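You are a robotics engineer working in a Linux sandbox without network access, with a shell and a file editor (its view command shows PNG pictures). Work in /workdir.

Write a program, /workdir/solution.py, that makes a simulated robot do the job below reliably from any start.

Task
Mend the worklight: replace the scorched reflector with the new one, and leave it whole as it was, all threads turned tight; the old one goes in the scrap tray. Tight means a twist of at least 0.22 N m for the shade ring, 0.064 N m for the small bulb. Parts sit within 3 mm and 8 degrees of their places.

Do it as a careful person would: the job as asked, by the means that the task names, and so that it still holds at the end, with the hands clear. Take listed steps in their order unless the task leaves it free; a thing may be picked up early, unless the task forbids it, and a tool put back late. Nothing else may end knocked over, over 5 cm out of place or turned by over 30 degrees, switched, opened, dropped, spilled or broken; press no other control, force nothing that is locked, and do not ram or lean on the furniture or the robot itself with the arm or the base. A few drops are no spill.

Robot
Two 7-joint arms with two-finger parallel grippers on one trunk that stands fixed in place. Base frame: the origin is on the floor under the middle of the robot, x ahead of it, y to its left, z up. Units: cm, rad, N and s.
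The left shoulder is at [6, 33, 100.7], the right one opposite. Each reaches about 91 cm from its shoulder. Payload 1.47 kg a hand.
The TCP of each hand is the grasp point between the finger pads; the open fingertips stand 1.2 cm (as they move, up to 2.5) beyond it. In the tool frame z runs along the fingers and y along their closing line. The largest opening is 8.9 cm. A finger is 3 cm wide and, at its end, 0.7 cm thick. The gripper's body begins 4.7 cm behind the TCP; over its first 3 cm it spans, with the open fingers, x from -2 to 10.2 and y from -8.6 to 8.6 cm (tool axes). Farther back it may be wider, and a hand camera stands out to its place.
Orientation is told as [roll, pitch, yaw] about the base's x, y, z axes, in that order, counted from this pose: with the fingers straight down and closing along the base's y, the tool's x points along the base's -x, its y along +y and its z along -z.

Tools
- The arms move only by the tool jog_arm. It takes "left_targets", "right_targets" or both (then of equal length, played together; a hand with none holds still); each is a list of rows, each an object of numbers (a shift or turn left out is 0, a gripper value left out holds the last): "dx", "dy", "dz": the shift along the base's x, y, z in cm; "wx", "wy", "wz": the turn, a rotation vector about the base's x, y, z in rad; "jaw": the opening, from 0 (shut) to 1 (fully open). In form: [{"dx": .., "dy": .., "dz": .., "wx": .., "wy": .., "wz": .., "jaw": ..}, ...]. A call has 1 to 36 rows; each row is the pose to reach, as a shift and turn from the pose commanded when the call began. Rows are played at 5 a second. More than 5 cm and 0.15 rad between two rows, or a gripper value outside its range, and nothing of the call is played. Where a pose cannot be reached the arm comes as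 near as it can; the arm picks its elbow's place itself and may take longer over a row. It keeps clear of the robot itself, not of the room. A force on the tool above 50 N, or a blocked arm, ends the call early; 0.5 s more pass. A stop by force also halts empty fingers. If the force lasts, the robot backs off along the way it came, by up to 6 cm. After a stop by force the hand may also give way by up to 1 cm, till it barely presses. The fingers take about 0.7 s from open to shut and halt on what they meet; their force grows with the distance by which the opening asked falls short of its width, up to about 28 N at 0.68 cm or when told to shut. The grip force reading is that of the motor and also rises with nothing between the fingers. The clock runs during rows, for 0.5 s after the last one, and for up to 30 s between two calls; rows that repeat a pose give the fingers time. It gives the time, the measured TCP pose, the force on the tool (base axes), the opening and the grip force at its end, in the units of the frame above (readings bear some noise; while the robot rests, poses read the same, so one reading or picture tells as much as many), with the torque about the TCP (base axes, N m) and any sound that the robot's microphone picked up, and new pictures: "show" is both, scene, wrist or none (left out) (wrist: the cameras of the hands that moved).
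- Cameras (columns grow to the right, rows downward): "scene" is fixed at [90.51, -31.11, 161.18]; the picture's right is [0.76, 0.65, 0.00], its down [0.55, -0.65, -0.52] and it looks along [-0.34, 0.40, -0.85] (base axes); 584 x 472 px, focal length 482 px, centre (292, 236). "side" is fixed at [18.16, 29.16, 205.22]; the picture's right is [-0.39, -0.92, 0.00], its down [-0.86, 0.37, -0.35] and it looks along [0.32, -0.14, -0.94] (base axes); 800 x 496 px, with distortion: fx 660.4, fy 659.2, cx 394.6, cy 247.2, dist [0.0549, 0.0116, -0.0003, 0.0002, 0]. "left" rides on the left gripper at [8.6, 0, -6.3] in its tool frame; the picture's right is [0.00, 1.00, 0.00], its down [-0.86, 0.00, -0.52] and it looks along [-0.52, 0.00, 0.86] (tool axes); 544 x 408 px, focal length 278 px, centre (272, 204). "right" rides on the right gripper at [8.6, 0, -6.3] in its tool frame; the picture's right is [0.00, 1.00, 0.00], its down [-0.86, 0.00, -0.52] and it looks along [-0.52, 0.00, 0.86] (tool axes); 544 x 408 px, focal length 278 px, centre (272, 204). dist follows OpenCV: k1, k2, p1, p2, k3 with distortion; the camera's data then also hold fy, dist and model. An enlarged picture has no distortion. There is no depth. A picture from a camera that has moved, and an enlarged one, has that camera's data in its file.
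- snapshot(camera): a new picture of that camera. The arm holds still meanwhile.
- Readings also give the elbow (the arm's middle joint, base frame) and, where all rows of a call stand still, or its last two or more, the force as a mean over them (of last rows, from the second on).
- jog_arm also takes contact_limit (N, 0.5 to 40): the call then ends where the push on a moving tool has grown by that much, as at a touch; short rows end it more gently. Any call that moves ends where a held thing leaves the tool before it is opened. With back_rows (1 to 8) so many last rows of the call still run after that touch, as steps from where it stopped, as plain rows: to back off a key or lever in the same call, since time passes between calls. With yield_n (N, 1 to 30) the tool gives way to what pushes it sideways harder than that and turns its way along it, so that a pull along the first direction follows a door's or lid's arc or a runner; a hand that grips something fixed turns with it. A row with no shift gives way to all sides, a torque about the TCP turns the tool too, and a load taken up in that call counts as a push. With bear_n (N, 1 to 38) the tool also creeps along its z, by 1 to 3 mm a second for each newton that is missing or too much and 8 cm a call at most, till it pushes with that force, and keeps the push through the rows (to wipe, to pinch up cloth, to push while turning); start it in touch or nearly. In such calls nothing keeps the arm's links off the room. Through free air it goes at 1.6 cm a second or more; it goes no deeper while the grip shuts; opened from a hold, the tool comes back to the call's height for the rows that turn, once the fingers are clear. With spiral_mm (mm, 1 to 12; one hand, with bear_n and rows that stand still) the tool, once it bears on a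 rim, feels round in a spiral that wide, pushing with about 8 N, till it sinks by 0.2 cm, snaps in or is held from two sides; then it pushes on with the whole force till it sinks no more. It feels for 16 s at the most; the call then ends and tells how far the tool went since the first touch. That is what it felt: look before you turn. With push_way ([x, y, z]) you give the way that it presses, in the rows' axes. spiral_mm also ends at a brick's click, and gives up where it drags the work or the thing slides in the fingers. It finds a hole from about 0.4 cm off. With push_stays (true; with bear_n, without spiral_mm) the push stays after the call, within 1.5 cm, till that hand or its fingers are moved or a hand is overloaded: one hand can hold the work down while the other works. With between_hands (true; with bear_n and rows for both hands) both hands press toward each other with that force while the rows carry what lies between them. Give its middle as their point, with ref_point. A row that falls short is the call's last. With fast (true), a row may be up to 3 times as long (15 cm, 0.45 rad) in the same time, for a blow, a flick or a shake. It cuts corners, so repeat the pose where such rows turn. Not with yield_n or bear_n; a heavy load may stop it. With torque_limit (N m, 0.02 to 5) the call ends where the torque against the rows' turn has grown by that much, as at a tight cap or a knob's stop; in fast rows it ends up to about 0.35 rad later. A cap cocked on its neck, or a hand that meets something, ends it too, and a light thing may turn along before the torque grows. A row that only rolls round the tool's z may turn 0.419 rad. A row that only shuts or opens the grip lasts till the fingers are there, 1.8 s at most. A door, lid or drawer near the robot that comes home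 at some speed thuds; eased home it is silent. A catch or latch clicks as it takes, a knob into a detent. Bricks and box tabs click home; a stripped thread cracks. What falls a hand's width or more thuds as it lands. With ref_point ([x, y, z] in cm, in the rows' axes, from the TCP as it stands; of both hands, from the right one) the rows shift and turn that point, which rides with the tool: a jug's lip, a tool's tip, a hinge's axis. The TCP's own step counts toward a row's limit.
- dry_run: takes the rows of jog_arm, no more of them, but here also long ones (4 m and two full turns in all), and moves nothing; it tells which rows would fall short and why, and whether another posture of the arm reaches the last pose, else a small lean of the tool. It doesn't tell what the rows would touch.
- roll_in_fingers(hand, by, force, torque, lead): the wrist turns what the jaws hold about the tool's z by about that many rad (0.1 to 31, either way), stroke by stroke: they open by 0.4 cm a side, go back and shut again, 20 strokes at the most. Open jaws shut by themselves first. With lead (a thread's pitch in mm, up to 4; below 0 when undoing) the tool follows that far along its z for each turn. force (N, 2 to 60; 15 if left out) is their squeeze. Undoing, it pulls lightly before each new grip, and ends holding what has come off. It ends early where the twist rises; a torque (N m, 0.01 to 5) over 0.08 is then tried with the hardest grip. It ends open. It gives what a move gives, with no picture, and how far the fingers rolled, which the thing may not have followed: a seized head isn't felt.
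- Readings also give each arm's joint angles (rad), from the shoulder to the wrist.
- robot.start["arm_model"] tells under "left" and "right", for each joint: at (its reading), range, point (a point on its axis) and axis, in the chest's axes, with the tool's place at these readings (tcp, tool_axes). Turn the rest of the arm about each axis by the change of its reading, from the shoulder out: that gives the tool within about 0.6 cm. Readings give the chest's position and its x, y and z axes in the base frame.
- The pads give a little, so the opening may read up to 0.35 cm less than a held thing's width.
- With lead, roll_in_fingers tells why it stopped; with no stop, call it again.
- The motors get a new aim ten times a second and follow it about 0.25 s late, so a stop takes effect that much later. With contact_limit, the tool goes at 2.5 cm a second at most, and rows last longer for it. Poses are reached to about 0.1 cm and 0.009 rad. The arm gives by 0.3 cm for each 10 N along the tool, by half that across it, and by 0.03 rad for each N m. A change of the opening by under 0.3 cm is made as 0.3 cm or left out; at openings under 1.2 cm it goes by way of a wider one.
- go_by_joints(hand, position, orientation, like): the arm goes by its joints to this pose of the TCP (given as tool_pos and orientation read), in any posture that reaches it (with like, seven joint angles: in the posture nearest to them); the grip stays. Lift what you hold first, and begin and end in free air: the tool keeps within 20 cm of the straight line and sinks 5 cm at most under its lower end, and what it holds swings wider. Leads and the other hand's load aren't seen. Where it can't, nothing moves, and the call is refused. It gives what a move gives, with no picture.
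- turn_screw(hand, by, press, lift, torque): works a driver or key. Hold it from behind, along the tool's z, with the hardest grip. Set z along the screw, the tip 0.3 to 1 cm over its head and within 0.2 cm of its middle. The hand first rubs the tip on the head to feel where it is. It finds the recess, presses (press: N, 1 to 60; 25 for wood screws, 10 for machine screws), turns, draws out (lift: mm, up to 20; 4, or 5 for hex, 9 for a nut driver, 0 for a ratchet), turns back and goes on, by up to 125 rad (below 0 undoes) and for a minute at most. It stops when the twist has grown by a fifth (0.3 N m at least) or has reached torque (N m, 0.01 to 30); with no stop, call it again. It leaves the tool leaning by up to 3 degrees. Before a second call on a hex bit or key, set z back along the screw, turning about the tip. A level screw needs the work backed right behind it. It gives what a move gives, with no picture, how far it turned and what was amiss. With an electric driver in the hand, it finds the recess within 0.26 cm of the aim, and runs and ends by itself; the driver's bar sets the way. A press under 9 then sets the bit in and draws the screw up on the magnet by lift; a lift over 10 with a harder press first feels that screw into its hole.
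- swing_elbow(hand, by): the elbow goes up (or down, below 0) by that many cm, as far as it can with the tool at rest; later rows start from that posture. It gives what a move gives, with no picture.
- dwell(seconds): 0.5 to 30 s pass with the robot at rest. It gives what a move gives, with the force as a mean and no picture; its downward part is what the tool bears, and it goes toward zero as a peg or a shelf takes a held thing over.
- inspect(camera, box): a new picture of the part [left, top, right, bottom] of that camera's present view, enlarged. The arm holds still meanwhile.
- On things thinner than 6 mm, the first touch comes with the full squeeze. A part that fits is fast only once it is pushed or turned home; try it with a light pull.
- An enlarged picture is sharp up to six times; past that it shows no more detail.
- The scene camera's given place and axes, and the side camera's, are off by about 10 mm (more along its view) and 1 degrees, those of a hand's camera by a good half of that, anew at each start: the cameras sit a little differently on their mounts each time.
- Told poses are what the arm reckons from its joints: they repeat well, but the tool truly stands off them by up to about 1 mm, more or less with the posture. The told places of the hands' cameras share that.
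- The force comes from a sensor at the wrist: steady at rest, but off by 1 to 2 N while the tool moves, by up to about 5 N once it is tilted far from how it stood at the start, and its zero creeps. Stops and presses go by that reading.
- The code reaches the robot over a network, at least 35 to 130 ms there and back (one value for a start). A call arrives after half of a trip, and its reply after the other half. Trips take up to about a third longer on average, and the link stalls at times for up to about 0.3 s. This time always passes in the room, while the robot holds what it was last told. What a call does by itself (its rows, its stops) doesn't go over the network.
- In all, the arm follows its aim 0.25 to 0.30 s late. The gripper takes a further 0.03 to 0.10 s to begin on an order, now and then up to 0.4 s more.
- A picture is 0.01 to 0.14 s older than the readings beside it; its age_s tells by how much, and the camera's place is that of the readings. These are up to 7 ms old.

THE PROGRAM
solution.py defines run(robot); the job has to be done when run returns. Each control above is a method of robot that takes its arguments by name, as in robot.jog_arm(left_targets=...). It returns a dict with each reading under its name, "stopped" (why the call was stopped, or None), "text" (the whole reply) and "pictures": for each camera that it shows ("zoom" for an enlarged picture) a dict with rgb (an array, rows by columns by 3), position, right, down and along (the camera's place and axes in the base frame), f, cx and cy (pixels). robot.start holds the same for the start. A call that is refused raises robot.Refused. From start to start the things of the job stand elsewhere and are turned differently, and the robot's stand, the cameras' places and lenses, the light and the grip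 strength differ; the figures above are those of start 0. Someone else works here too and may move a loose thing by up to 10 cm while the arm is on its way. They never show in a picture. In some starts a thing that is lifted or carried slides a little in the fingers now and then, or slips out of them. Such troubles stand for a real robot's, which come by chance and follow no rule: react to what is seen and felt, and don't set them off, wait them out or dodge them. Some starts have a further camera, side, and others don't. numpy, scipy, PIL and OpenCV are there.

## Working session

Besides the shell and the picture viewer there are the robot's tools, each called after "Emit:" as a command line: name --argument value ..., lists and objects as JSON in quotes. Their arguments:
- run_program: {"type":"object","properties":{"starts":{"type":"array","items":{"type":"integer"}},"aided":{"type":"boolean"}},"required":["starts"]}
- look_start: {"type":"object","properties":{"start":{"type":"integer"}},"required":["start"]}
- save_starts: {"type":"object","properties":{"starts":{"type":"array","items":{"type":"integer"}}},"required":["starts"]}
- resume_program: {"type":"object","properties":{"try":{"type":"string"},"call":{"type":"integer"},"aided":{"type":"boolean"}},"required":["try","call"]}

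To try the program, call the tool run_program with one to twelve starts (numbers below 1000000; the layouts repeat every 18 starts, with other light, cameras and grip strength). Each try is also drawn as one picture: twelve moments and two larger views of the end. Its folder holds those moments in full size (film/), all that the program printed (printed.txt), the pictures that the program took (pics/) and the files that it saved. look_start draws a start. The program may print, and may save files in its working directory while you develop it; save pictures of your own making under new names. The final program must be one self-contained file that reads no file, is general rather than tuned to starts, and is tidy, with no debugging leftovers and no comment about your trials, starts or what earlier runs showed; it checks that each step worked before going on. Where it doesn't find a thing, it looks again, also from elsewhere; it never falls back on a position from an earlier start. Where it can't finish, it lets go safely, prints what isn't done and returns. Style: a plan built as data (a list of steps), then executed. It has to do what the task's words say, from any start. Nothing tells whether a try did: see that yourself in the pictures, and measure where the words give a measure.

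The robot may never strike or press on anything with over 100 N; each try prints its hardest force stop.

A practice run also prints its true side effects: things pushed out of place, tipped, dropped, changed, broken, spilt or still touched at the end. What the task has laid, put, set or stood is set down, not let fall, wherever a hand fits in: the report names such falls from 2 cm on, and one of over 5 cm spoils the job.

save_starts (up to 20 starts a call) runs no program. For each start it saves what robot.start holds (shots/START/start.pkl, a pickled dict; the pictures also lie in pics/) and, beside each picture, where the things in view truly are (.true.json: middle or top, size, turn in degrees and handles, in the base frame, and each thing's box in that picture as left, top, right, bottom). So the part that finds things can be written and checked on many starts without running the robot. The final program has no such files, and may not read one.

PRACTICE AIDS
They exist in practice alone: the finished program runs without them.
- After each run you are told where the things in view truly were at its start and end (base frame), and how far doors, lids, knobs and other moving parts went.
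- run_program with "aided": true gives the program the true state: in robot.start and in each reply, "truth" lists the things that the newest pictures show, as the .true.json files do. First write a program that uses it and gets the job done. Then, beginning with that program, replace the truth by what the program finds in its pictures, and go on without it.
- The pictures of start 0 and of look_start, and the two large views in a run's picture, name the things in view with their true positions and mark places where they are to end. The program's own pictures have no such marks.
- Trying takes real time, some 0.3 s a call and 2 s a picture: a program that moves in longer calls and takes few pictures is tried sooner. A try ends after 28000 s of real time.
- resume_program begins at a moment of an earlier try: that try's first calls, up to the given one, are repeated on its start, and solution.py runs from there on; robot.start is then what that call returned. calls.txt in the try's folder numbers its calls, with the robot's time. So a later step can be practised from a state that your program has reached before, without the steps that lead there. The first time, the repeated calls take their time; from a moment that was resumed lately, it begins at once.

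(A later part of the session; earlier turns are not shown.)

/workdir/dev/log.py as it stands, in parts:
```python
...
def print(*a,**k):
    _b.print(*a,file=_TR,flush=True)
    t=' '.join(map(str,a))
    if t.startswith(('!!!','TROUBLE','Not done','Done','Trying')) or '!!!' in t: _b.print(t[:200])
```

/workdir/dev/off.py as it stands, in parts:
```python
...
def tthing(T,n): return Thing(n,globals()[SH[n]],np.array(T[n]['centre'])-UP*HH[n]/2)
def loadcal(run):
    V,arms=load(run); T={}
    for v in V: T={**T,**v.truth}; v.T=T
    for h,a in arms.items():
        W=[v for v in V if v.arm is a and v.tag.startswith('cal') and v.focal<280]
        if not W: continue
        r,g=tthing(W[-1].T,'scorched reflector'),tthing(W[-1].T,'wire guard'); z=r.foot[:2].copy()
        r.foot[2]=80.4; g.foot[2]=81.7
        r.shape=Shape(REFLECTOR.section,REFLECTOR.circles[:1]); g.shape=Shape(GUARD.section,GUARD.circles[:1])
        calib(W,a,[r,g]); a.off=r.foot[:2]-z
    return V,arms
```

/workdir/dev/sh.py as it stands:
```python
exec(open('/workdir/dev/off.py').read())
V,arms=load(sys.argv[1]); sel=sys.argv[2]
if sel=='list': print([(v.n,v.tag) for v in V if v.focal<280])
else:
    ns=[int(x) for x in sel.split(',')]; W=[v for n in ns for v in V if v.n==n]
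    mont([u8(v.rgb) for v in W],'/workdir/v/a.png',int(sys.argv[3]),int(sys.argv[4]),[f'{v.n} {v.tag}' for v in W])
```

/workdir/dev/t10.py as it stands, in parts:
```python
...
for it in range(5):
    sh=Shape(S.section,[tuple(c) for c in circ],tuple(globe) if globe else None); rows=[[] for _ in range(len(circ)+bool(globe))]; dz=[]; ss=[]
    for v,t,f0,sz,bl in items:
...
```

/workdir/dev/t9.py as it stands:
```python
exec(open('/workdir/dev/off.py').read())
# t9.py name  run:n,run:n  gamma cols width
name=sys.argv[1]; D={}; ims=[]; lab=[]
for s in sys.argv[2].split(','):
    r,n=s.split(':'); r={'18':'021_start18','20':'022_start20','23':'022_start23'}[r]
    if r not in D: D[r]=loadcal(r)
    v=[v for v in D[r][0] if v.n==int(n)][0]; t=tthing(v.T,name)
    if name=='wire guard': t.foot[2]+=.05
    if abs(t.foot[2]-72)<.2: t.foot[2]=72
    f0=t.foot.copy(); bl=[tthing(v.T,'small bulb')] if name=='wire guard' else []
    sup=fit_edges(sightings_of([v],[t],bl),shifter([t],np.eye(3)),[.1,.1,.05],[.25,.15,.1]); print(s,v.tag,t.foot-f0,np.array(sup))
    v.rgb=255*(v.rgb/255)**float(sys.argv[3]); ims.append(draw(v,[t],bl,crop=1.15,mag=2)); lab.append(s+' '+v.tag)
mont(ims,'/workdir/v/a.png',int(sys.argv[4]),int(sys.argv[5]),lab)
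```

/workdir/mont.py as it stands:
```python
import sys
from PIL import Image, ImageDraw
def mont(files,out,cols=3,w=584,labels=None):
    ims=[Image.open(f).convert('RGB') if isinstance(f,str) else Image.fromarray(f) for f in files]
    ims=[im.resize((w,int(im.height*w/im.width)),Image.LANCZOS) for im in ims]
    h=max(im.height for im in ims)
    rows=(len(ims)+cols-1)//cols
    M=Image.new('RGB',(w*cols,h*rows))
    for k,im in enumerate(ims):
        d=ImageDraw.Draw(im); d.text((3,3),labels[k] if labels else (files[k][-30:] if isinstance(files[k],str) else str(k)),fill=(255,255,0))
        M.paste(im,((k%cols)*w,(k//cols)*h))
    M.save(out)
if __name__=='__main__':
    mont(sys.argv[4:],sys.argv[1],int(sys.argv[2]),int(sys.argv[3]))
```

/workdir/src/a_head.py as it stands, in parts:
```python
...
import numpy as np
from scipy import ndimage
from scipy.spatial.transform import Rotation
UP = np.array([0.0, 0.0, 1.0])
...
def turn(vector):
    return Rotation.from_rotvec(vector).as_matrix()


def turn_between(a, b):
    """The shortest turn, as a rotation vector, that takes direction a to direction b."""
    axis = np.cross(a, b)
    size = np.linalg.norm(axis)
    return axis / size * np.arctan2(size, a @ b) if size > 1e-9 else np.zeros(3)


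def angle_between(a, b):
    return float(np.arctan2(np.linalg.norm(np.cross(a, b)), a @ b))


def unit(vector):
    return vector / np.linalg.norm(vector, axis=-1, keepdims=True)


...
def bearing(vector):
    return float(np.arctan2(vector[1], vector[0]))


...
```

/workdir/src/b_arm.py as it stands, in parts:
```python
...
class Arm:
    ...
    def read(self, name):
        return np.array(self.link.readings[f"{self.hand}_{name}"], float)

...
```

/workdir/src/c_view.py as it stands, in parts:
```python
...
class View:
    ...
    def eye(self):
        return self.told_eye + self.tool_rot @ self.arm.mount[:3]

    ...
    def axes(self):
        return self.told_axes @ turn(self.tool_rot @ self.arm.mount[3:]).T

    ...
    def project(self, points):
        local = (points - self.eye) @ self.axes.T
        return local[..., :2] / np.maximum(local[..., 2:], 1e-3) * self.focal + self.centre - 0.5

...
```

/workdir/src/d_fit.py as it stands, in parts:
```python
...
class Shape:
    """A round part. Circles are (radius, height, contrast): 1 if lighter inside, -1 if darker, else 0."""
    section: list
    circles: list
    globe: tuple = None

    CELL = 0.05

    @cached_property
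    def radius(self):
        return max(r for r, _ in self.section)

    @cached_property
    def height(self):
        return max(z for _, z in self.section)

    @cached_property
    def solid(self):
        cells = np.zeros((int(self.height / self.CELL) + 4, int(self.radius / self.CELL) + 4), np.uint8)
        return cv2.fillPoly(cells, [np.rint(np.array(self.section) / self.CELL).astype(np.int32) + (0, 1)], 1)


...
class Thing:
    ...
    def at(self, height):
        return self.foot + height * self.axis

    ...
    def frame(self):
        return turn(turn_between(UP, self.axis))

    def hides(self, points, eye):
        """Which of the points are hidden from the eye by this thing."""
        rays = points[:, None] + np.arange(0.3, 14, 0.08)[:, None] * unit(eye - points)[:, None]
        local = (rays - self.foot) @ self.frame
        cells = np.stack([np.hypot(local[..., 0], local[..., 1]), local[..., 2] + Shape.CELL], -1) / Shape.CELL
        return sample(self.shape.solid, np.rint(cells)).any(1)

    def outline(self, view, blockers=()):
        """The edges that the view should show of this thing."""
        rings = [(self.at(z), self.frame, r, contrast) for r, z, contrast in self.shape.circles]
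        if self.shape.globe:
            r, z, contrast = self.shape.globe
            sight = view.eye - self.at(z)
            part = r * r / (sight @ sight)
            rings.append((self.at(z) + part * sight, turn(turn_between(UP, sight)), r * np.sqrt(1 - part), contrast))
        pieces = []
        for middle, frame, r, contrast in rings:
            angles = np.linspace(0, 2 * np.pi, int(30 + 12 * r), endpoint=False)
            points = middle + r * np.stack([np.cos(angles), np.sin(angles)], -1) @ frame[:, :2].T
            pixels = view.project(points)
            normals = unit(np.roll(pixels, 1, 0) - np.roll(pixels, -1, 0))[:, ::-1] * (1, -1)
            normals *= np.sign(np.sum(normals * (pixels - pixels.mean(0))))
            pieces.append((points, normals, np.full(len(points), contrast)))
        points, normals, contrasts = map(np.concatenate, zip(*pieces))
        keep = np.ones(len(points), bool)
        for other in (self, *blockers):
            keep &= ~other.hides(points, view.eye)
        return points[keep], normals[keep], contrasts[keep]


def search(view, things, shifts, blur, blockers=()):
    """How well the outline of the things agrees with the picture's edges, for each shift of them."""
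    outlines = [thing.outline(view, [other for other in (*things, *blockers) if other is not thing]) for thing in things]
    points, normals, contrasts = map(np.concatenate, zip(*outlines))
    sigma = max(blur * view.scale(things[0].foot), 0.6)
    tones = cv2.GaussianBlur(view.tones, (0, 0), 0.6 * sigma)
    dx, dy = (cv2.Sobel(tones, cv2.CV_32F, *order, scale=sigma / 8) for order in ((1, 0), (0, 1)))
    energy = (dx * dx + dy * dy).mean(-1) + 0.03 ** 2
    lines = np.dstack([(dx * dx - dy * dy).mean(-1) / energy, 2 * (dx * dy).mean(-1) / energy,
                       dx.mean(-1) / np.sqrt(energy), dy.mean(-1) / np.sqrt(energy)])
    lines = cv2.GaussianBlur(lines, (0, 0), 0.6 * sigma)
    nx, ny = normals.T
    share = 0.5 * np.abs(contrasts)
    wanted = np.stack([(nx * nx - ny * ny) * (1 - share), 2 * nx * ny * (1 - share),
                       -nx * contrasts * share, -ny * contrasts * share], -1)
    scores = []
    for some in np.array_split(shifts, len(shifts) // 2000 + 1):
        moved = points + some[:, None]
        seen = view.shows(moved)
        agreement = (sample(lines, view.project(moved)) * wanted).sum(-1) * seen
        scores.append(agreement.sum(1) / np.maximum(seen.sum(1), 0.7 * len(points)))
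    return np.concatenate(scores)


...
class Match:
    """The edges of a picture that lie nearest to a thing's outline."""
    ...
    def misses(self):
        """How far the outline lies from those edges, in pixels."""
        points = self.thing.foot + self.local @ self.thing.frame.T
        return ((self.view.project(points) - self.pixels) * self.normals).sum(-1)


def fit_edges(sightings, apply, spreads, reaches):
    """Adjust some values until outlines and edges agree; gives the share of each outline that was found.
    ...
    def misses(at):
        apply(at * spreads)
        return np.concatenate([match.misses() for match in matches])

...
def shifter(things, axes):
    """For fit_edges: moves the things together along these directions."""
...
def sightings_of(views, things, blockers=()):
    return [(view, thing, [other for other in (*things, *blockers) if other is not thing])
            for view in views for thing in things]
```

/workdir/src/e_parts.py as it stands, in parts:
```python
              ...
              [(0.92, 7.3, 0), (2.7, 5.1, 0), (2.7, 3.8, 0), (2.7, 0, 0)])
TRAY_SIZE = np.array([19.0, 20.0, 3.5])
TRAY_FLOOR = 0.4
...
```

```bash
cd /workdir && python - <<'E'
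import re
s=open('/workdir/src/e_parts.py').read()
a=s.index('STAND = '); b=s.index('TRAY_SIZE')
s=s[:a]+'''STAND = Shape([(0, 0), (6, 0), (6, 1.2), (0.6, 2), (0.6, 6), (2.4, 7.5), (2.4, 8.4), (1.98, 8.4), (1.98, 10.55),
               (1.42, 10.55), (1.42, 8.6), (0, 8.6)],
              [(1.98, 10.57, 1), (1.42, 10.58, -1)])
REFLECTOR = Shape([(2.06, 0), (3.3, 0), (6.85, 1.5), (6.85, 3), (6.75, 3), (6.75, 1.55), (3.3, 0.15), (2.06, 0.15)],
                  [(6.84, 3, 1), (2.06, 0.18, 0)])
RING = Shape([(2.02, 0), (2.9, 0), (2.85, 1.1), (2.43, 1.1), (2.43, 1.8), (2.33, 1.9), (2.02, 1.9)],
             [(2.93, 0.05, -1), (2.83, 1.11, 0), (2.43, 1.81, 0), (2.33, 1.92, 0), (2.02, 1.92, 0), (2.02, 0.1, 1)])
BULB = Shape([(0, 0), (1.3, 0), (1.3, 2.2), (2.1, 4.5), (2.2, 5.2), (1.9, 6.3), (1.1, 7.1), (0, 7.35)],
             [(1.3, 0.1, 1), (1.3, 1.9, 0)], globe=(2.2, 5.2, 0))
GUARD = Shape([(2.5, 0), (2.6, 0), (2.6, 1.2), (2.5, 1.2), (2.5, 0), (2.55, 3.8), (2.65, 3.8), (2.65, 5.1),
               (2.55, 5.1), (2.6, 7.25), (2.55, 5.1), (2.55, 3.8)],
              [(0.92, 7.25, 0), (2.6, 5.1, 0), (2.6, 3.8, 0), (2.6, 1.2, 0), (2.6, 0, 0)])
'''+s[b:]
open('/workdir/src/e_parts.py','w').write(s)
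E
python dev/t9.py 'wire guard' 18:270,18:281,18:288,23:67,20:52,18:305 0.8 3 530 && cp v/a.png v/b.png; python dev/sh.py 022_start23 list | tr -d "'" | cut -c1-700
```

```text
18:270 hover:wire guard [-0.025 -0.017  0.009] [0.569]
18:281 held:wire guard [-0.057  0.013  0.059] [0.513]
18:288 above:wire guard [ 0.095 -0.017  0.035] [0.567]
[(6, survey), (8, survey), (10, survey), (12, survey), (15, cal:scorched reflector), (18, cal:scorched reflector), (21, cal:scorched reflector), (27, cal:scorched reflector), (30, cal:scorched reflector), (33, cal:scorched reflector), (39, hover:wire guard), (45, grip:wire guard), (51, held:wire guard), (55, above:wire guard), (60, down:wire guard), (64, left:wire guard), (68, hover:small bulb), (74, grip:small bulb), (78, off:small bulb), (81, held:small bulb), (86, above:small bulb), (91, down:small bulb), (95, left:small bulb), (99, hover:shade ring), (107, grip:shade ring), (111, off:shade ring), (114, held:shade ring), (119, above:shade ring), (124, down:shade ring), (128, left:shade riTraceback (most recent call last):
  File "/workdir/dev/t9.py", line 7, in <module>
    v=[v for v in D[r][0] if v.n==int(n)][0]; t=tthing(v.T,name)
      ~~~~~~~~~~~~~~~~~~~~~~~~~~~~~~~~~~~^^^
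IndexError: list index out of range
```

```bash
cd /workdir && python dev/t9.py 'wire guard' 18:270,18:281,18:288,23:65,23:56,18:305 0.8 3 530
```

```text
18:270 hover:wire guard [-0.025 -0.017  0.009] [0.569]
18:281 held:wire guard [-0.057  0.013  0.059] [0.513]
18:288 above:wire guard [ 0.095 -0.017  0.035] [0.567]
23:65 left:wire guard [ 0.093  0.026 -0.033] [0.571]
23:56 above:wire guard [0.046 0.036 0.014] [0.569]
18:305 done:wire guard [ 0.127  0.009 -0.026] [0.519]
```

View /workdir/v/a.png

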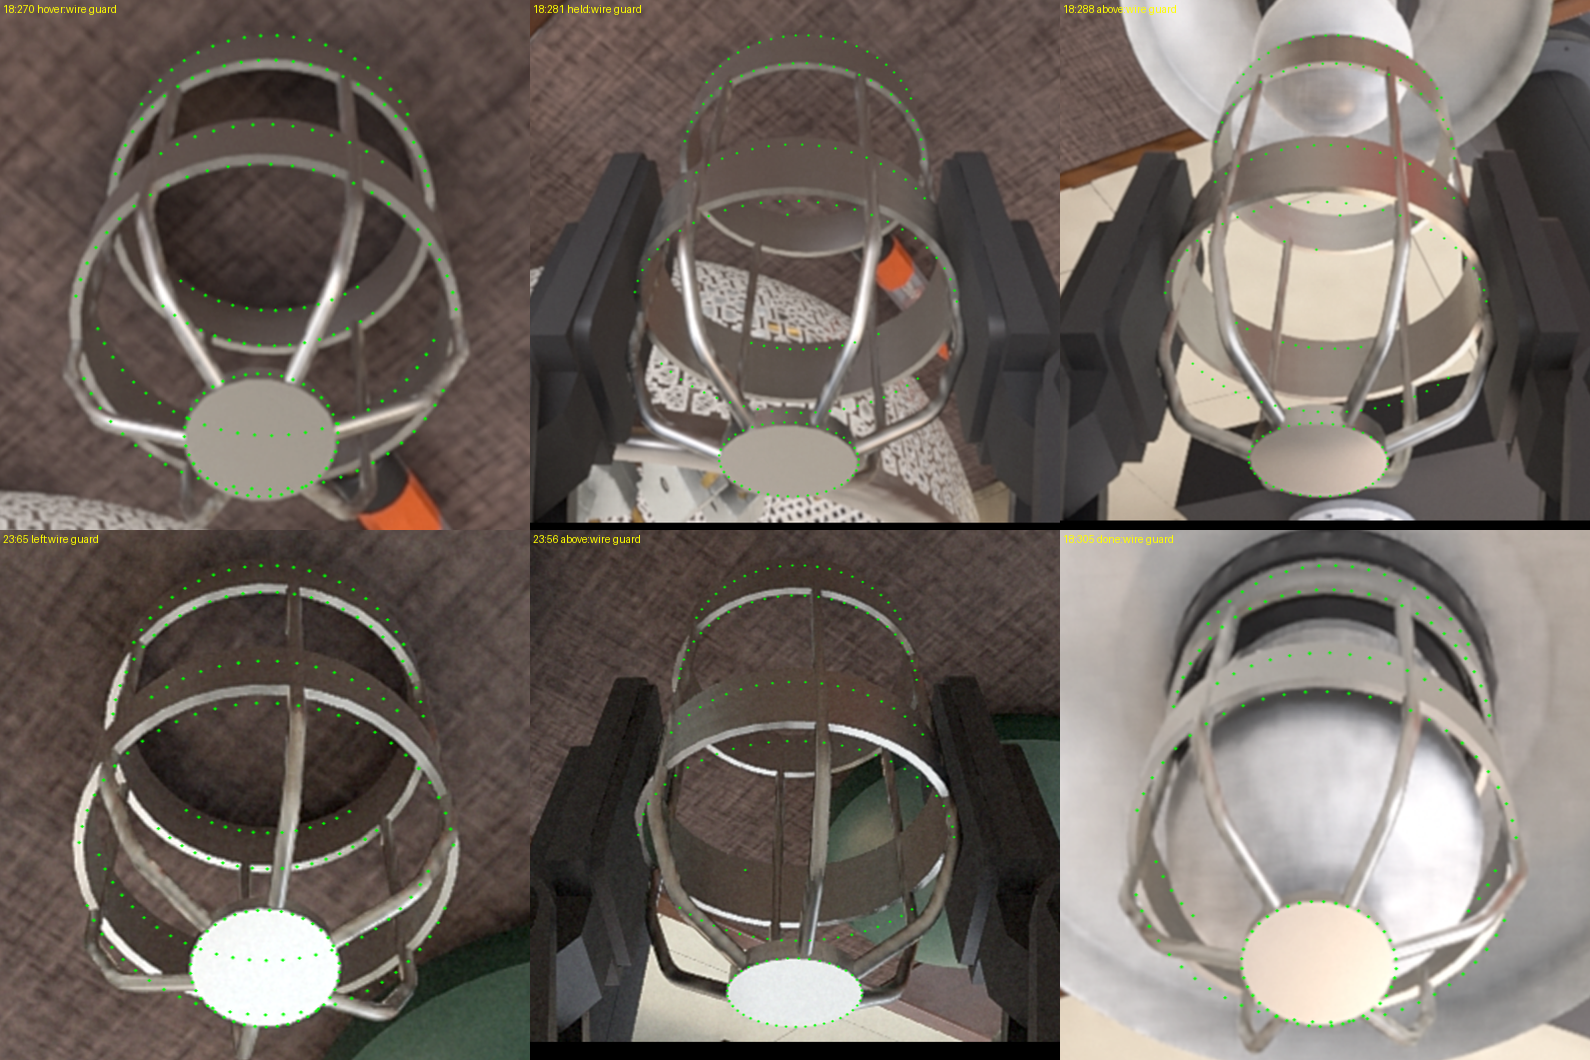

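```bash
cd /workdir && python - <<'E'
s=open('/workdir/src/d_fit.py').read()
s=s.replace('''    """A round part. Circles are (radius, height, contrast): 1 if lighter inside, -1 if darker, else 0."""
    section: list
''','''    """A round part: its section as polygons of (radius, height), and the circles that show as edges.

    A circle, like the globe, is (radius, height, contrast): 1 if lighter inside, -1 if darker, else 0.
    """
    pieces: list
''').replace('''    @cached_property
    def radius(self):''','''    @cached_property
    def section(self):
        return [corner for piece in self.pieces for corner in piece]

    @cached_property
    def radius(self):''').replace('''        return cv2.fillPoly(cells, [np.rint(np.array(self.section) / self.CELL).astype(np.int32) + (0, 1)], 1)''',
'''        for piece in self.pieces:
            cv2.fillPoly(cells, [np.rint(np.array(piece) / self.CELL).astype(np.int32) + (0, 1)], 1)
        return cells''')
open('/workdir/src/d_fit.py','w').write(s)
s=open('/workdir/src/e_parts.py').read()
a=s.index('STAND = '); b=s.index('TRAY_SIZE')
s=s[:a]+'''def box(inner, outer, low, high):
    return [(inner, low), (outer, low), (outer, high), (inner, high)]


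STAND = Shape([box(0, 6, 0, 1.2), box(0, 0.6, 1.2, 7), box(0, 2.4, 7, 8.4), box(1.42, 1.98, 8.4, 10.55)],
              [(1.98, 10.57, 1), (1.42, 10.58, -1)])
REFLECTOR = Shape([[(2.06, 0), (3.3, 0), (6.85, 1.5), (6.85, 3), (6.75, 3), (6.75, 1.55), (3.3, 0.15), (2.06, 0.15)]],
                  [(6.84, 3, 1), (2.06, 0.18, 0)])
RING = Shape([box(2.02, 2.87, 0, 1.1), box(2.02, 2.4, 1.1, 1.9)],
             [(2.93, 0.05, -1), (2.83, 1.11, 0), (2.43, 1.81, 0), (2.33, 1.92, 0), (2.02, 1.92, 0), (2.02, 0.1, 1)])
BULB = Shape([[(0, 0), (1.3, 0), (1.3, 2.2), (2.1, 4.5), (2.17, 5.2), (1.85, 6.3), (1.1, 7.05), (0, 7.35)]],
             [(1.3, 0.1, 1), (1.3, 1.9, 0)], globe=(2.2, 5.2, 0))
GUARD = Shape([box(2.52, 2.64, 0, 1.15), box(2.52, 2.64, 3.65, 4.85), box(0, 0.9, 6.95, 7.25)],
              [(0.92, 7.25, 1), (2.66, 4.85, 1), (2.52, 4.85, -1), (2.6, 3.65, 0), (2.66, 1.15, 1), (2.52, 1.15, -1),
               (2.6, 0, 0)])
'''+s[b:]
open('/workdir/src/e_parts.py','w').write(s)
E
sed -i 's/Shape(S.section/Shape(S.pieces/g; s/Shape(REFLECTOR.section/Shape(REFLECTOR.pieces/; s/Shape(GUARD.section/Shape(GUARD.pieces/' dev/t10.py dev/off.py
python dev/t10.py 'wire guard' left,held,above,hover; python dev/t10.py 'small bulb' left,held,above,hover;  python dev/t9.py 'small bulb' 18:231,18:240,18:247,23:96,23:87,18:266 0.8 3 530
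```

```text
24 views; shift mean [0.061 0.046 0.001] sd [0.05  0.05  0.005] support [0.77 0.5  0.7  0.86 0.85 0.71 0.6  0.7  0.8  0.6  0.8  0.89 0.89 0.81 0.67 0.76 0.77 0.6  0.81 0.89 0.87 0.76 0.63 0.71]
(0.92,7.30,1) n36 sup0.78
(2.70,4.87,1) n56 sup0.69
(2.54,4.87,-1) n55 sup0.73
(2.67,3.59,0) n32 sup0.76
(2.70,1.24,1) n48 sup0.67
(2.53,1.24,-1) n45 sup0.75
(2.65,-0.11,0) n24 sup0.64
24 views; shift mean [0.03  0.011 0.002] sd [0.118 0.067 0.001] support [0.47 0.69 0.75 0.84 0.85 0.75 0.68 0.58 0.56 0.65 0.79 0.82 0.82 0.83 0.61 0.61 0.65 0.7  0.78 0.83 0.83 0.77 0.69 0.57]
(1.32,0.34,1) n20 sup0.66
(1.34,1.95,0) n16 sup0.87
(2.27,5.18,0) n50 sup0.60
18:231 hover:small bulb [-0.14   0.076  0.021] [0.642]
18:240 held:small bulb [-0.154 -0.025  0.057] [0.619]
18:247 above:small bulb [-0.055  0.075  0.038] [0.628]
23:96 left:small bulb [ 0.155 -0.007  0.02 ] [0.705]
23:87 above:small bulb [ 0.127 -0.076  0.038] [0.654]
18:266 left:small bulb [ 0.082 -0.005 -0.003] [0.43]
```

View /workdir/v/a.png

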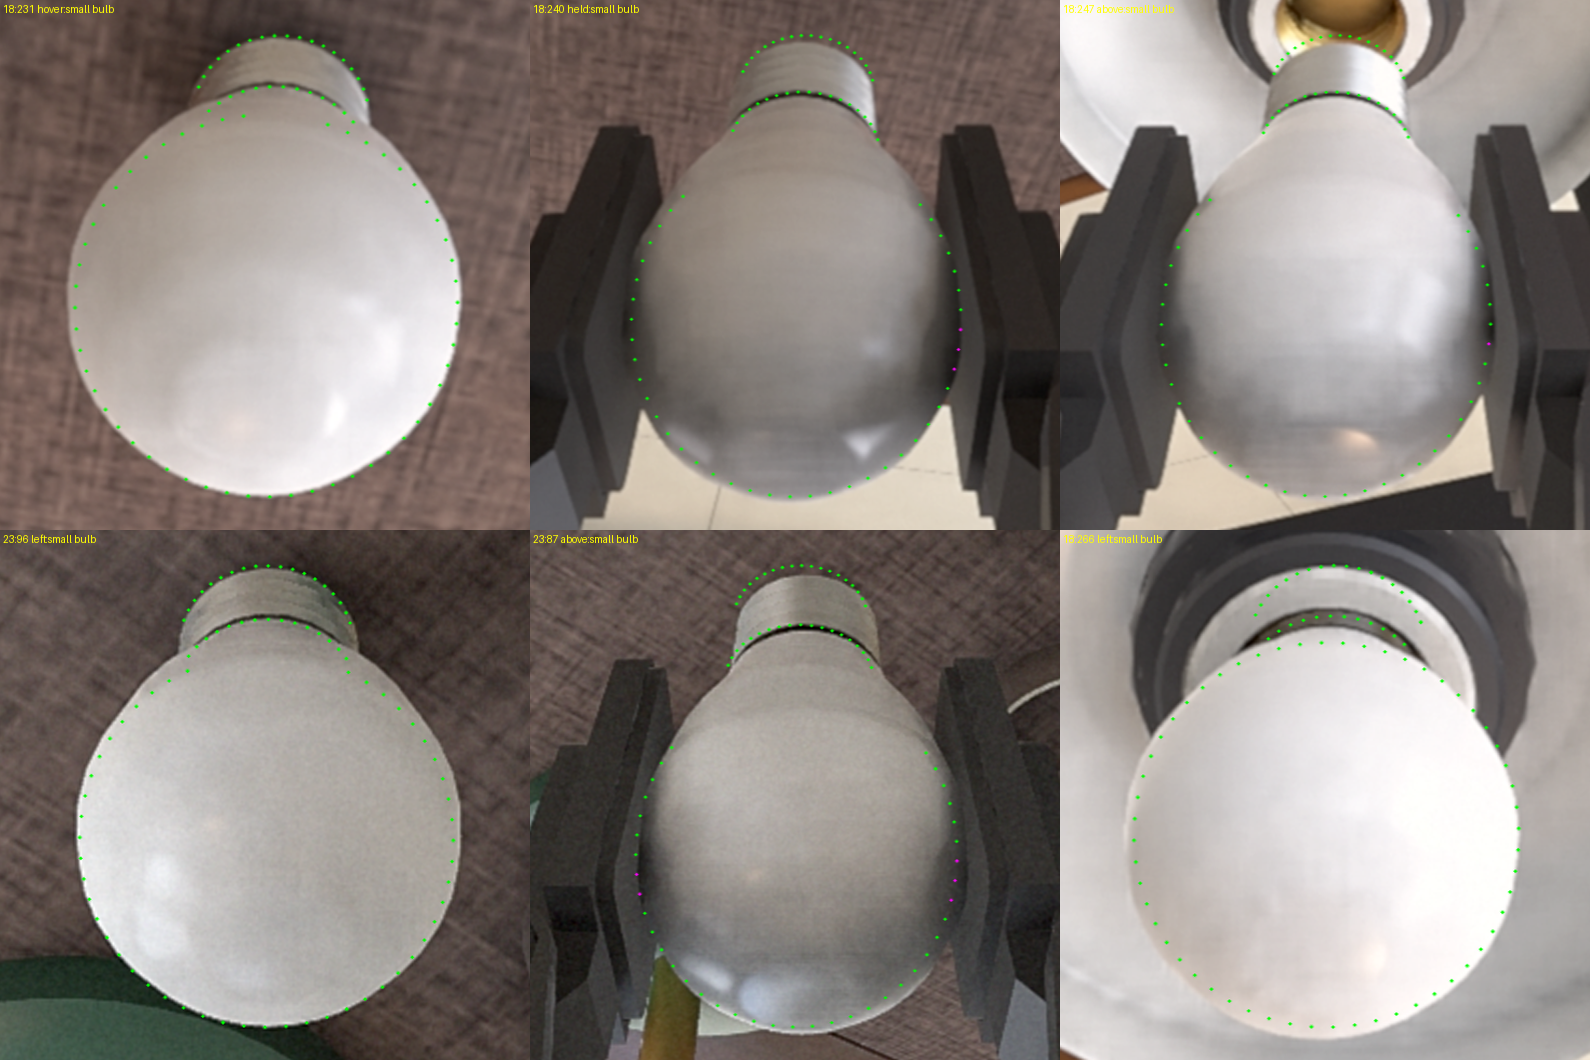

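```bash
cd /workdir && python - <<'E'
s=open('/workdir/src/d_fit.py').read()
s=s.replace('''    A circle, like the globe, is (radius, height, contrast): 1 if lighter inside, -1 if darker, else 0.
''','''    A circle is (radius, height, contrast): 1 if it is lighter inside, -1 if darker, else 0. The flank
    is the profile of a smooth side, whose silhouette shows as well.
''').replace("    globe: tuple = None\n","    flank: list = None\n")
a=s.index("    def outline(self"); b=s.index("def search(")
s=s[:a]+'''    def silhouette(self, eye):
        """Points where the flank turns away from the eye, and its normals there."""
        corners = np.array(self.shape.flank)
        lengths = np.concatenate([[0], np.cumsum(np.linalg.norm(np.diff(corners, axis=0), axis=1))])
        curve, steps = interpolate.PchipInterpolator(lengths, corners), np.arange(0, lengths[-1], 0.004)
        (r, z), (dr, dz) = curve(steps).T, unit(curve(steps, 1)).T
        sight = (eye - self.foot) @ self.frame
        cos = (r + dr / np.maximum(dz, 1e-3) * (sight[2] - z)) / max(np.hypot(*sight[:2]), 1e-3)
        angle = np.arccos(np.clip(cos, -1, 1))
        travelled = np.cumsum(np.hypot(0.004, r * np.gradient(angle)))
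        keep = (np.abs(cos) < 1) & (np.diff(travelled // 0.25, prepend=-1) > 0)
        r, z, dr, dz = (np.tile(values[keep], 2)[:, None] for values in (r, z, dr, dz))
        angle = bearing(sight) + np.concatenate([angle[keep], -angle[keep]])
        outward = np.stack([np.cos(angle), np.sin(angle)], -1) @ self.frame[:, :2].T
        return self.foot + r * outward + z * self.axis, dz * outward - dr * self.axis

    def outline(self, view, blockers=()):
        """The edges that the view should show of this thing: points, normals in the picture, contrasts."""
        pieces = []
        for r, z, contrast in self.shape.circles:
            angles = np.linspace(0, 2 * np.pi, int(30 + 12 * r), endpoint=False)
            points = self.at(z) + r * np.stack([np.cos(angles), np.sin(angles)], -1) @ self.frame[:, :2].T
            pixels = view.project(points)
            normals = unit(np.roll(pixels, 1, 0) - np.roll(pixels, -1, 0))[:, ::-1] * (1, -1)
            normals *= np.sign(np.sum(normals * (pixels - pixels.mean(0))))
            pieces.append((points, normals, np.full(len(points), contrast)))
        if self.shape.flank:
            points, normals = self.silhouette(view.eye)
            pieces.append((points, unit(normals @ view.axes[:2].T), np.zeros(len(points))))
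        points, normals, contrasts = map(np.concatenate, zip(*pieces))
        keep = np.ones(len(points), bool)
        for other in (self, *blockers):
            keep &= ~other.hides(points, view.eye)
        return points[keep], normals[keep], contrasts[keep]


'''+s[b:]
s=s.replace('''        rays = points[:, None] + np.arange(0.3, 14, 0.08)''','''        if not len(points):
            return np.zeros(0, bool)
        rays = points[:, None] + np.arange(0.3, 14, 0.08)''')
open('/workdir/src/d_fit.py','w').write(s)
s=open('/workdir/src/a_head.py').read().replace("from scipy import ndimage","from scipy import interpolate, ndimage")
open('/workdir/src/a_head.py','w').write(s)
s=open('/workdir/src/e_parts.py').read()
a=s.index('BULB = '); b=s.index('TRAY_SIZE')
s=s[:a]+'''BULB_FLANK = [(1.32, 0.4), (1.32, 1.2), (1.32, 2.0), (1.45, 2.7), (1.8, 3.5), (2.13, 4.3), (2.25, 5.1), (2.1, 6.0),
              (1.6, 6.8), (0.85, 7.25), (0, 7.4)]
BULB = Shape([[(0, 0), *((max(r - 0.12, 0), z - 0.05) for r, z in BULB_FLANK)]],
             [(1.32, 0.34, 1), (1.34, 1.95, 1)], BULB_FLANK)
GUARD = Shape([box(2.55, 2.66, 0, 1.2), box(2.55, 2.66, 3.6, 4.85), box(0, 0.9, 6.95, 7.25)],
              [(0.92, 7.28, 1), (2.7, 4.86, 1), (2.54, 4.86, -1), (2.66, 3.6, 0), (2.7, 1.22, 1), (2.54, 1.22, -1),
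               (2.65, -0.06, 0)])
'''+s[b:]
open('/workdir/src/e_parts.py','w').write(s)
E
cat > dev/t11.py <<'E'
exec(open('/workdir/dev/off.py').read())
data=[loadcal(r) for r in('021_start18','022_start20','022_start23')]
name='small bulb'; F=np.array(BULB_FLANK); circ=[list(c) for c in BULB.circles]; items=[]
for V,arms in data:
  for v in V:
    tg,_,nm=v.tag.partition(':')
    if v.focal<280 or nm!=name or tg not in('left','held','above','hover','grip','down') or v.T[name]['tilt']>1: continue
    t=tthing(v.T,name); t.foot[2]=np.mean(v.T[name]['foot_top_z'])/2+v.T[name]['centre'][2]/2-3.68
    if abs(t.foot[2]-72)<.15: t.foot[2]=72
    items.append((v,t,t.foot.copy(),[tthing(v.T,n) for n in('worklight','shade ring') if n in v.T]))
for it in range(5):
    sh=Shape([[(0, 0), *((max(r - 0.12, 0), z - 0.05) for r, z in F)]],[tuple(c) for c in circ],[tuple(f) for f in F]); dz=[]; ss=[]; R=[]; C=[[],[]]
    for v,t,f0,bl in items:
        t.shape=sh; t.foot=f0.copy()
        ss+=fit_edges(sightings_of([v],[t],bl),shifter([t],np.eye(3)),[.15,.15,.015],[.25,.15,.1]); dz.append(t.foot-f0)
        m=Match(v,Thing('',Shape(sh.pieces,[],sh.flank),t.foot),.1,bl); R.append(np.c_[np.hypot(*m.local[:,:2].T),m.local[:,2],m.misses()/m.scale,m.strength])
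        for k in(0,1):
            m=Match(v,Thing('',Shape(sh.pieces,[sh.circles[k]]),t.foot),.1,bl)
            if len(m.local)>3: C[k].append(np.c_[m.misses()/m.scale,m.strength])
    R=np.vstack(R); tg=unit(np.gradient(F,axis=0)); N=tg[:,::-1]*(1,-1); o=[]
    for k,f in enumerate(F):
        w=np.exp(-((R[:,:2]-f)**2).sum(1)/.25)*R[:,3]/(1+(R[:,2]/.06)**2); d=-(w@R[:,2])/(w.sum()+3); F[k]+=d*N[k]; o.append(round(w.sum()))
    F[-1]=(0,7.38)
    for k in(0,1):
        c=np.vstack(C[k]); circ[k][1]+=float(np.average(c[:,0],weights=c[:,1]))*1.5
print(len(items),np.mean(dz,0),np.std(dz,0),np.array(ss).round(2)); print(F.round(2).tolist(),o,circ)
E
python dev/t11.py
```

```text
36 [-0.003  0.026  0.001] [0.132 0.078 0.002] [0.89 0.9  0.87 0.82 0.87 0.94 0.96 0.86 0.8  0.71 0.87 0.9  0.97 0.9  0.82 0.89 0.9  0.94 0.92 0.9  0.89 0.75 0.85 0.87 0.98 0.91 0.79 0.92 0.93 0.98 0.95
 0.92 0.92 0.8  0.91 0.91]
[[1.34, 0.4], [1.34, 1.2], [1.38, 1.99], [1.55, 2.67], [1.87, 3.47], [2.14, 4.3], [2.27, 5.1], [2.13, 6.01], [1.62, 6.82], [0.86, 7.29], [0.0, 7.38]] [104, 149, 181, 266, 280, 274, 278, 247, 305, 101, 1] [[1.32, 0.3270076030654859, 1], [1.34, 2.092178640431974, 1]]
```

```bash
cd /workdir && python - <<'E'
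s=open('/workdir/src/e_parts.py').read()
a=s.index('BULB_FLANK = '); b=s.index('GUARD = ')
s=s[:a]+'''BULB_FLANK = [(1.34, 0.4), (1.34, 1.2), (1.36, 2.0), (1.55, 2.67), (1.87, 3.47), (2.14, 4.3), (2.27, 5.1), (2.13, 6.0),
              (1.62, 6.82), (0.86, 7.29), (0, 7.38)]
BULB = Shape([[(0, 0), *((max(r - 0.12, 0), z - 0.05) for r, z in BULB_FLANK)]],
             [(1.32, 0.33, 1), (1.34, 2.09, 1)], BULB_FLANK)
'''+s[b:]
open('/workdir/src/e_parts.py','w').write(s)
E
for r in 022_start20 022_start22 022_start23 022_start27 022_start24; do echo == $r; grep -B1 -A0 -E ' roll .*by.: -30|HOLD' runs/$r/trace.txt | grep -E "roll|HOLD" | head -10 | sed -e 's/jog_ //; s/, /,/g; s/F \[[^]]*\]//; s/{.*}//; s/^ *//' | cut -c1-200; done
```

```text
== 022_start20
HOLD [-0.1   0.01  4.66] was [0.  0.  4.6] tilt 0 
HOLD [-0.11 -0.03  4.67] was [-0.1   0.01  4.66] tilt 0 
#78 roll l t173 [61.81,7.01,87.45] [0.003,-0.012,-0.258]  T 0.0 w 4.35 j7 3.035  ['fingers rolled: -15.882','strokes: 6','stopped: it has come off its thread and is still held']
HOLD [ 0.01 -0.01  5.44] was [0.  0.  5.4] tilt 0 
HOLD [-0.04 -0.04  5.46] was [ 0.01 -0.01  5.44] tilt 1 
#108 roll l t264 [61.93,7.02,83.86] [-0.018,-0.003,-0.438]  T 0.01 w 7.17 j7 2.902  ['fingers rolled: -15.708','strokes: 6']
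#109 roll l t295 [61.83,7.05,84.64] [-0.017,0.0,-0.44]  T 0.0 w 5.75 j7 2.925  ['fingers rolled: -6.283','strokes: 3','stopped: it has come off its thread and is still held']
HOLD [-0.08  0.03  2.66] was [0.   0.   2.45] tilt 2 
HOLD [-0.13 -0.03  2.7 ] was [-0.08  0.03  2.66] tilt 1 
HOLD [-0.02  6.5   3.92] was [0.   6.65 3.9 ] tilt 0 
== 022_start22
HOLD [0.11 0.05 4.63] was [0.  0.  4.6] tilt 0 
HOLD [0.16 0.06 4.69] was [0.11 0.05 4.63] tilt 0 
#78 roll r t174 [49.57,-5.85,86.94] [0.019,0.0,0.028]  T 0.0 w 6.4 j7 -2.578  ['fingers rolled: -15.184','strokes: 6']
#79 roll r t191 [49.62,-5.92,87.68] [0.016,-0.003,0.202]  T 0.0 w 4.35 j7 -2.73  ['fingers rolled: -3.316','strokes: 2','stopped: it has come off its thread and is still held']
HOLD [ 0.1  -0.06  5.52] was [0.  0.  5.4] tilt 2 
HOLD [ 0.11 -0.02  5.48] was [ 0.1  -0.06  5.52] tilt 1 
#109 roll r t285 [49.58,-5.82,83.76] [0.0,-0.012,0.211]  T 0.0 w 7.12 j7 -2.606  ['fingers rolled: -15.359','strokes: 6']
#110 roll r t313 [49.55,-5.79,83.83] [0.0,-0.004,1.281]  T 0.01 w 5.6 j7 -3.063  ['fingers rolled: -0.611','strokes: 5','stopped: the arm has no room for the strokes']
== 022_start23
HOLD [-0.01  0.05  4.63] was [0.  0.  4.6] tilt 0 
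HOLD [-0.06  0.08  4.63] was [-0.01  0.05  4.63] tilt 1 
#76 roll l t169 [72.0,12.46,86.99] [0.009,-0.008,-0.478]  T -0.01 w 6.29 j7 2.8  ['fingers rolled: -15.533','strokes: 6']
#77 roll l t186 [71.95,12.41,87.66] [0.009,-0.009,-0.48]  T 0.0 w 4.24 j7 2.812  ['fingers rolled: -3.142','strokes: 2','stopped: it has come off its thread and is still held']
HOLD [ 0.02 -0.08  5.4 ] was [0.  0.  5.4] tilt 1 
HOLD [-0.01 -0.05  5.52] was [ 0.02 -0.08  5.4 ] tilt 1 
#109 roll l t280 [71.99,12.41,83.95] [-0.002,0.002,-0.47]  T -0.01 w 7.09 j7 2.827  ['fingers rolled: -15.533','strokes: 6']
#110 roll l t310 [72.04,12.41,84.78] [-0.003,0.004,-0.47]  T -0.01 w 5.72 j7 2.833  ['fingers rolled: -6.283','strokes: 3','stopped: it has come off its thread and is still held']
HOLD [ 0.03 -0.11  2.87] was [0.   0.   2.45] tilt 0 !!! SLID
HOLD [-0.04  0.17  2.86] was [ 0.03 -0.11  2.87] tilt 0 
== 022_start27
HOLD [-0.07  0.    6.53] was [0.  0.  4.6] tilt 5 !!! SLID
HOLD [-0.25 -0.02  6.46] was [-0.07  0.    6.53] tilt 7 
#83 roll r t176 [65.62,-17.74,87.63] [0.003,-0.004,0.422]  T 0.0 w 4.39 j7 -2.976  ['fingers rolled: -15.882','strokes: 6','stopped: it has come off its thread and is still held']
HOLD [-0.04  0.05  5.56] was [0.  0.  5.4] tilt 0 
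HOLD [-0.1   0.01  5.57] was [-0.04  0.05  5.56] tilt 0 
#116 roll r t273 [65.61,-17.7,83.8] [-0.002,-0.012,0.258]  T 0.0 w 7.04 j7 -2.852  ['fingers rolled: -15.708','strokes: 6']
#117 roll r t303 [65.63,-17.69,84.59] [0.002,-0.01,0.249]  T 0.0 w 5.6 j7 -2.859  ['fingers rolled: -6.283','strokes: 3','stopped: it has come off its thread and is still held']
HOLD [-0.04 -0.03  2.75] was [0.   0.   2.45] tilt 1 
HOLD [-0.1   0.08  2.68] was [-0.04 -0.03  2.75] tilt 1 
HOLD [-0.1   6.53  4.06] was [0.   6.65 3.9 ] tilt 0 
== 022_start24
HOLD [ 0.02 -0.04  4.67] was [0.  0.  4.6] tilt 0 
HOLD [ 0.   -0.01  4.8 ] was [ 0.02 -0.04  4.67] tilt 0 
#79 roll l t169 [49.63,2.92,87.71] [0.012,0.002,-0.41]  T -0.01 w 4.45 j7 3.067  ['fingers rolled: -15.882','strokes: 6','stopped: it has come off its thread and is still held']
HOLD [-0.11 -0.    5.65] was [0.  0.  5.4] tilt 0 
HOLD [-0.12  0.03  5.68] was [-0.11 -0.    5.65] tilt 1 
#110 roll l t260 [49.64,2.9,83.73] [-0.002,-0.002,-0.429]  T 0.0 w 7.18 j7 3.058  ['fingers rolled: -15.882','strokes: 6']
#111 roll l t278 [49.64,2.91,84.4] [-0.007,-0.004,-0.424]  T 0.0 w 5.81 j7 3.067  ['fingers rolled: -3.142','strokes: 2','stopped: it has come off its thread and is still held']
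HOLD [-0.04  0.04  2.57] was [0.   0.   2.45] tilt 1 
HOLD [0.02 0.04 2.56] was [-0.04  0.04  2.57] tilt 0 
HOLD [0.01 6.56 3.9 ] was [0.   6.65 3.9 ] tilt 0 
```

```bash
cd /workdir && cat >> src/d_fit.py <<'E'
def tilter(thing, frame, pivot):
    """For fit_edges: shifts a thing along the three axes of a frame, and tilts it about the first two."""
    foot, axis = thing.foot.copy(), thing.axis.copy()

    def apply(values):
        tilt = turn(frame[:, :2] @ values[3:])
        thing.foot, thing.axis = pivot + tilt @ (foot - pivot) + frame @ values[:3], tilt @ axis
    return apply


E
python - <<'E'
s=open('/workdir/src/d_fit.py').read()
print(s[-900:])
E
cat > dev/t12.py <<'E'
exec(open('/workdir/dev/off.py').read())
for r in('021_start18','022_start20','022_start23','022_start27'):
  V,arms=loadcal(r); print(r)
  for v0,v in zip(V,V[1:]):
    tg,_,nm=v.tag.partition(':')
    if v.focal<280 or tg not in('grip','held','above') or (len(sys.argv)>1 and sys.argv[1] not in nm): continue
    t=tthing(v.T,nm); t.foot[2]=np.mean(v.T[nm]['foot_top_z'])/2+v.T[nm]['centre'][2]/2-t.shape.height/2
    if tg=='grip' and t.foot[2]>75: continue
    f0=t.foot.copy(); R=v.tool_rot; piv=v.tool_pos+1.0*R[:,2]
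    sup=fit_edges(sightings_of([v0,v],[t]),tilter(t,R,piv),[.3,.15,.3,.03,.06],[.3,.2,.12,.1])
    print(f'{tg:6s}{nm[-9:]:10s}',((t.foot-v.tool_pos)@R).round(2),(turn_between(-R[:,2],t.axis)@R)[:2].round(3),'err',((t.foot-f0)@R).round(2),'tilt',round(np.degrees(angle_between(t.axis,UP)),1),v.T[nm]['tilt'],np.array(sup).round(2))
E
python dev/t12.py bulb; python dev/t12.py ring
```

```text
  for m in matches]


def shifter(things, axes):
    """For fit_edges: moves the things together along these directions."""
    homes = [thing.foot.copy() for thing in things]

    def apply(values):
        for thing, home in zip(things, homes):
            thing.foot = home + values @ np.array(axes, float)
    return apply


def sightings_of(views, things, blockers=()):
    return [(view, thing, [other for other in (*things, *blockers) if other is not thing])
            for view in views for thing in things]


def tilter(thing, frame, pivot):
    """For fit_edges: shifts a thing along the three axes of a frame, and tilts it about the first two."""
    foot, axis = thing.foot.copy(), thing.axis.copy()

    def apply(values):
        tilt = turn(frame[:, :2] @ values[3:])
        thing.foot, thing.axis = pivot + tilt @ (foot - pivot) + frame @ values[:3], tilt @ axis
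    return apply



021_start18
held  mall bulb  [-0.16 -0.07  5.66] [ 0.    -0.004] err [-0.15  0.06  0.02] tilt 0.2 1 [0.83 0.85]
above mall bulb  [-0.27  0.02  5.69] [-0.004 -0.009] err [-0.26 -0.04  0.05] tilt 0.6 0 [0.77 0.82]
grip  mall bulb  [-0.18 -0.01  5.44] [ 0.003 -0.002] err [-0.16 -0.08  0.04] tilt 0.1 0 [0.83 0.84]
held  mall bulb  [-0.24  0.05  5.51] [-0.002 -0.013] err [-0.23 -0.05  0.03] tilt 0.6 0 [0.77 0.8 ]
above mall bulb  [-0.2  -0.03  5.56] [ 0.005 -0.001] err [-0.17 -0.06  0.09] tilt 0.4 0 [0.66 0.72]
022_start20
held  mall bulb  [-0.17 -0.01  5.37] [0.008 0.   ] err [-0.18  0.   -0.04] tilt 0.7 0 [0.79 0.81]
above mall bulb  [-0.13 -0.03  5.39] [ 0.005 -0.007] err [-0.09  0.01 -0.03] tilt 0.3 1 [0.87 0.88]
grip  mall bulb  [-0.12  0.08  5.42] [-0.004 -0.01 ] err [-0.11  0.03  0.01] tilt 0.4 0 [0.88 0.91]
held  mall bulb  [-0.15  0.07  5.4 ] [-0.003 -0.017] err [-0.2   0.03 -0.  ] tilt 0.8 0 [0.85 0.88]
above mall bulb  [-0.11  0.06  5.44] [-0.003 -0.013] err [-0.12 -0.05 -0.08] tilt 0.9 1 [0.77 0.78]
022_start23
held  mall bulb  [-0.26  0.05  5.41] [-0.004 -0.015] err [-0.28  0.12  0.02] tilt 1.4 1 [0.84 0.82]
above mall bulb  [-0.22  0.12  5.44] [-0.007 -0.017] err [-0.21  0.17 -0.04] tilt 1.3 1 [0.92 0.93]
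grip  mall bulb  [-0.17  0.17  5.41] [-0.015  0.003] err [-0.13  0.24  0.  ] tilt 0.8 1 [0.92 0.92]
held  mall bulb  [-0.16  0.12  5.38] [-0.013 -0.002] err [-0.15  0.19 -0.03] tilt 0.9 1 [0.91 0.92]
above mall bulb  [-0.13  0.05  5.47] [-0.016  0.001] err [-0.15  0.02 -0.02] tilt 0.8 1 [0.79 0.79]
022_start27
held  mall bulb  [-0.32  0.06  5.58] [ 0.004 -0.001] err [-0.27  0.01  0.05] tilt 0.3 0 [0.67 0.68]
above mall bulb  [-0.19 -0.05  5.61] [ 0.002 -0.007] err [-0.08 -0.05  0.08] tilt 0.4 0 [0.81 0.82]
021_start18
held  hade ring  [-0.07 -0.02  2.61] [-0.003  0.003] err [-0.11  0.13  0.01] tilt 1.3 1 [0.79 0.83]
above hade ring  [-0.07  0.05  2.66] [-0.002  0.001] err [-0.02 -0.05  0.02] tilt 0.4 0 [0.91 0.93]
grip  hade ring  [-0.04  0.01  2.41] [-0.001  0.005] err [ 0.   -0.1  -0.05] tilt 0.4 0 [0.8  0.84]
held  hade ring  [-0.03  0.04  2.42] [-0.001  0.002] err [-0.1  -0.08  0.02] tilt 0.1 0 [0.91 0.92]
above hade ring  [-0.05  0.    2.41] [-0.001  0.004] err [-0.05 -0.03  0.04] tilt 0.4 1 [0.88 0.91]
022_start20
held  hade ring  [-0.09  0.04  2.64] [ 0.019 -0.008] err [-0.01  0.   -0.05] tilt 2.1 2 [0.86 0.9 ]
above hade ring  [-0.02 -0.02  2.63] [ 0.016 -0.009] err [ 0.11  0.01 -0.06] tilt 1.1 1 [0.92 0.93]
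grip  hade ring  [0.09 0.04 2.34] [-0.002 -0.005] err [ 0.09  0.03 -0.03] tilt 0.1 0 [0.82 0.84]
held  hade ring  [0.15 0.07 2.32] [-0.001 -0.004] err [ 0.04 -0.03 -0.07] tilt 0.1 0 [0.91 0.93]
above hade ring  [ 0.03 -0.01  2.38] [-0.002 -0.007] err [ 0.02 -0.01 -0.04] tilt 0.1 0 [0.9  0.93]
022_start23
held  hade ring  [0.   0.03 2.82] [0.004 0.002] err [-0.03  0.13 -0.05] tilt 0.5 0 [0.85 0.89]
above hade ring  [0.03 0.04 2.86] [ 0.004 -0.   ] err [ 0.08 -0.13 -0.02] tilt 0.2 0 [0.88 0.89]
grip  hade ring  [0.01 0.04 2.37] [ 0.003 -0.002] err [ 0.01 -0.06 -0.01] tilt 0.1 0 [0.78 0.76]
held  hade ring  [0.03 0.02 2.29] [ 0.004 -0.   ] err [-0.01 -0.09 -0.05] tilt 0.2 0 [0.88 0.89]
above hade ring  [0.   0.06 2.42] [ 0.002 -0.001] err [ 0.1  -0.02 -0.03] tilt 0.5 0 [0.93 0.94]
022_start27
held  hade ring  [-0.17  0.03  2.73] [ 0.001 -0.013] err [-0.13  0.06  0.  ] tilt 1.3 1 [0.85 0.87]
above hade ring  [-0.18 -0.03  2.72] [-0.004 -0.01 ] err [-0.08 -0.11  0.04] tilt 0.5 1 [0.76 0.81]
```

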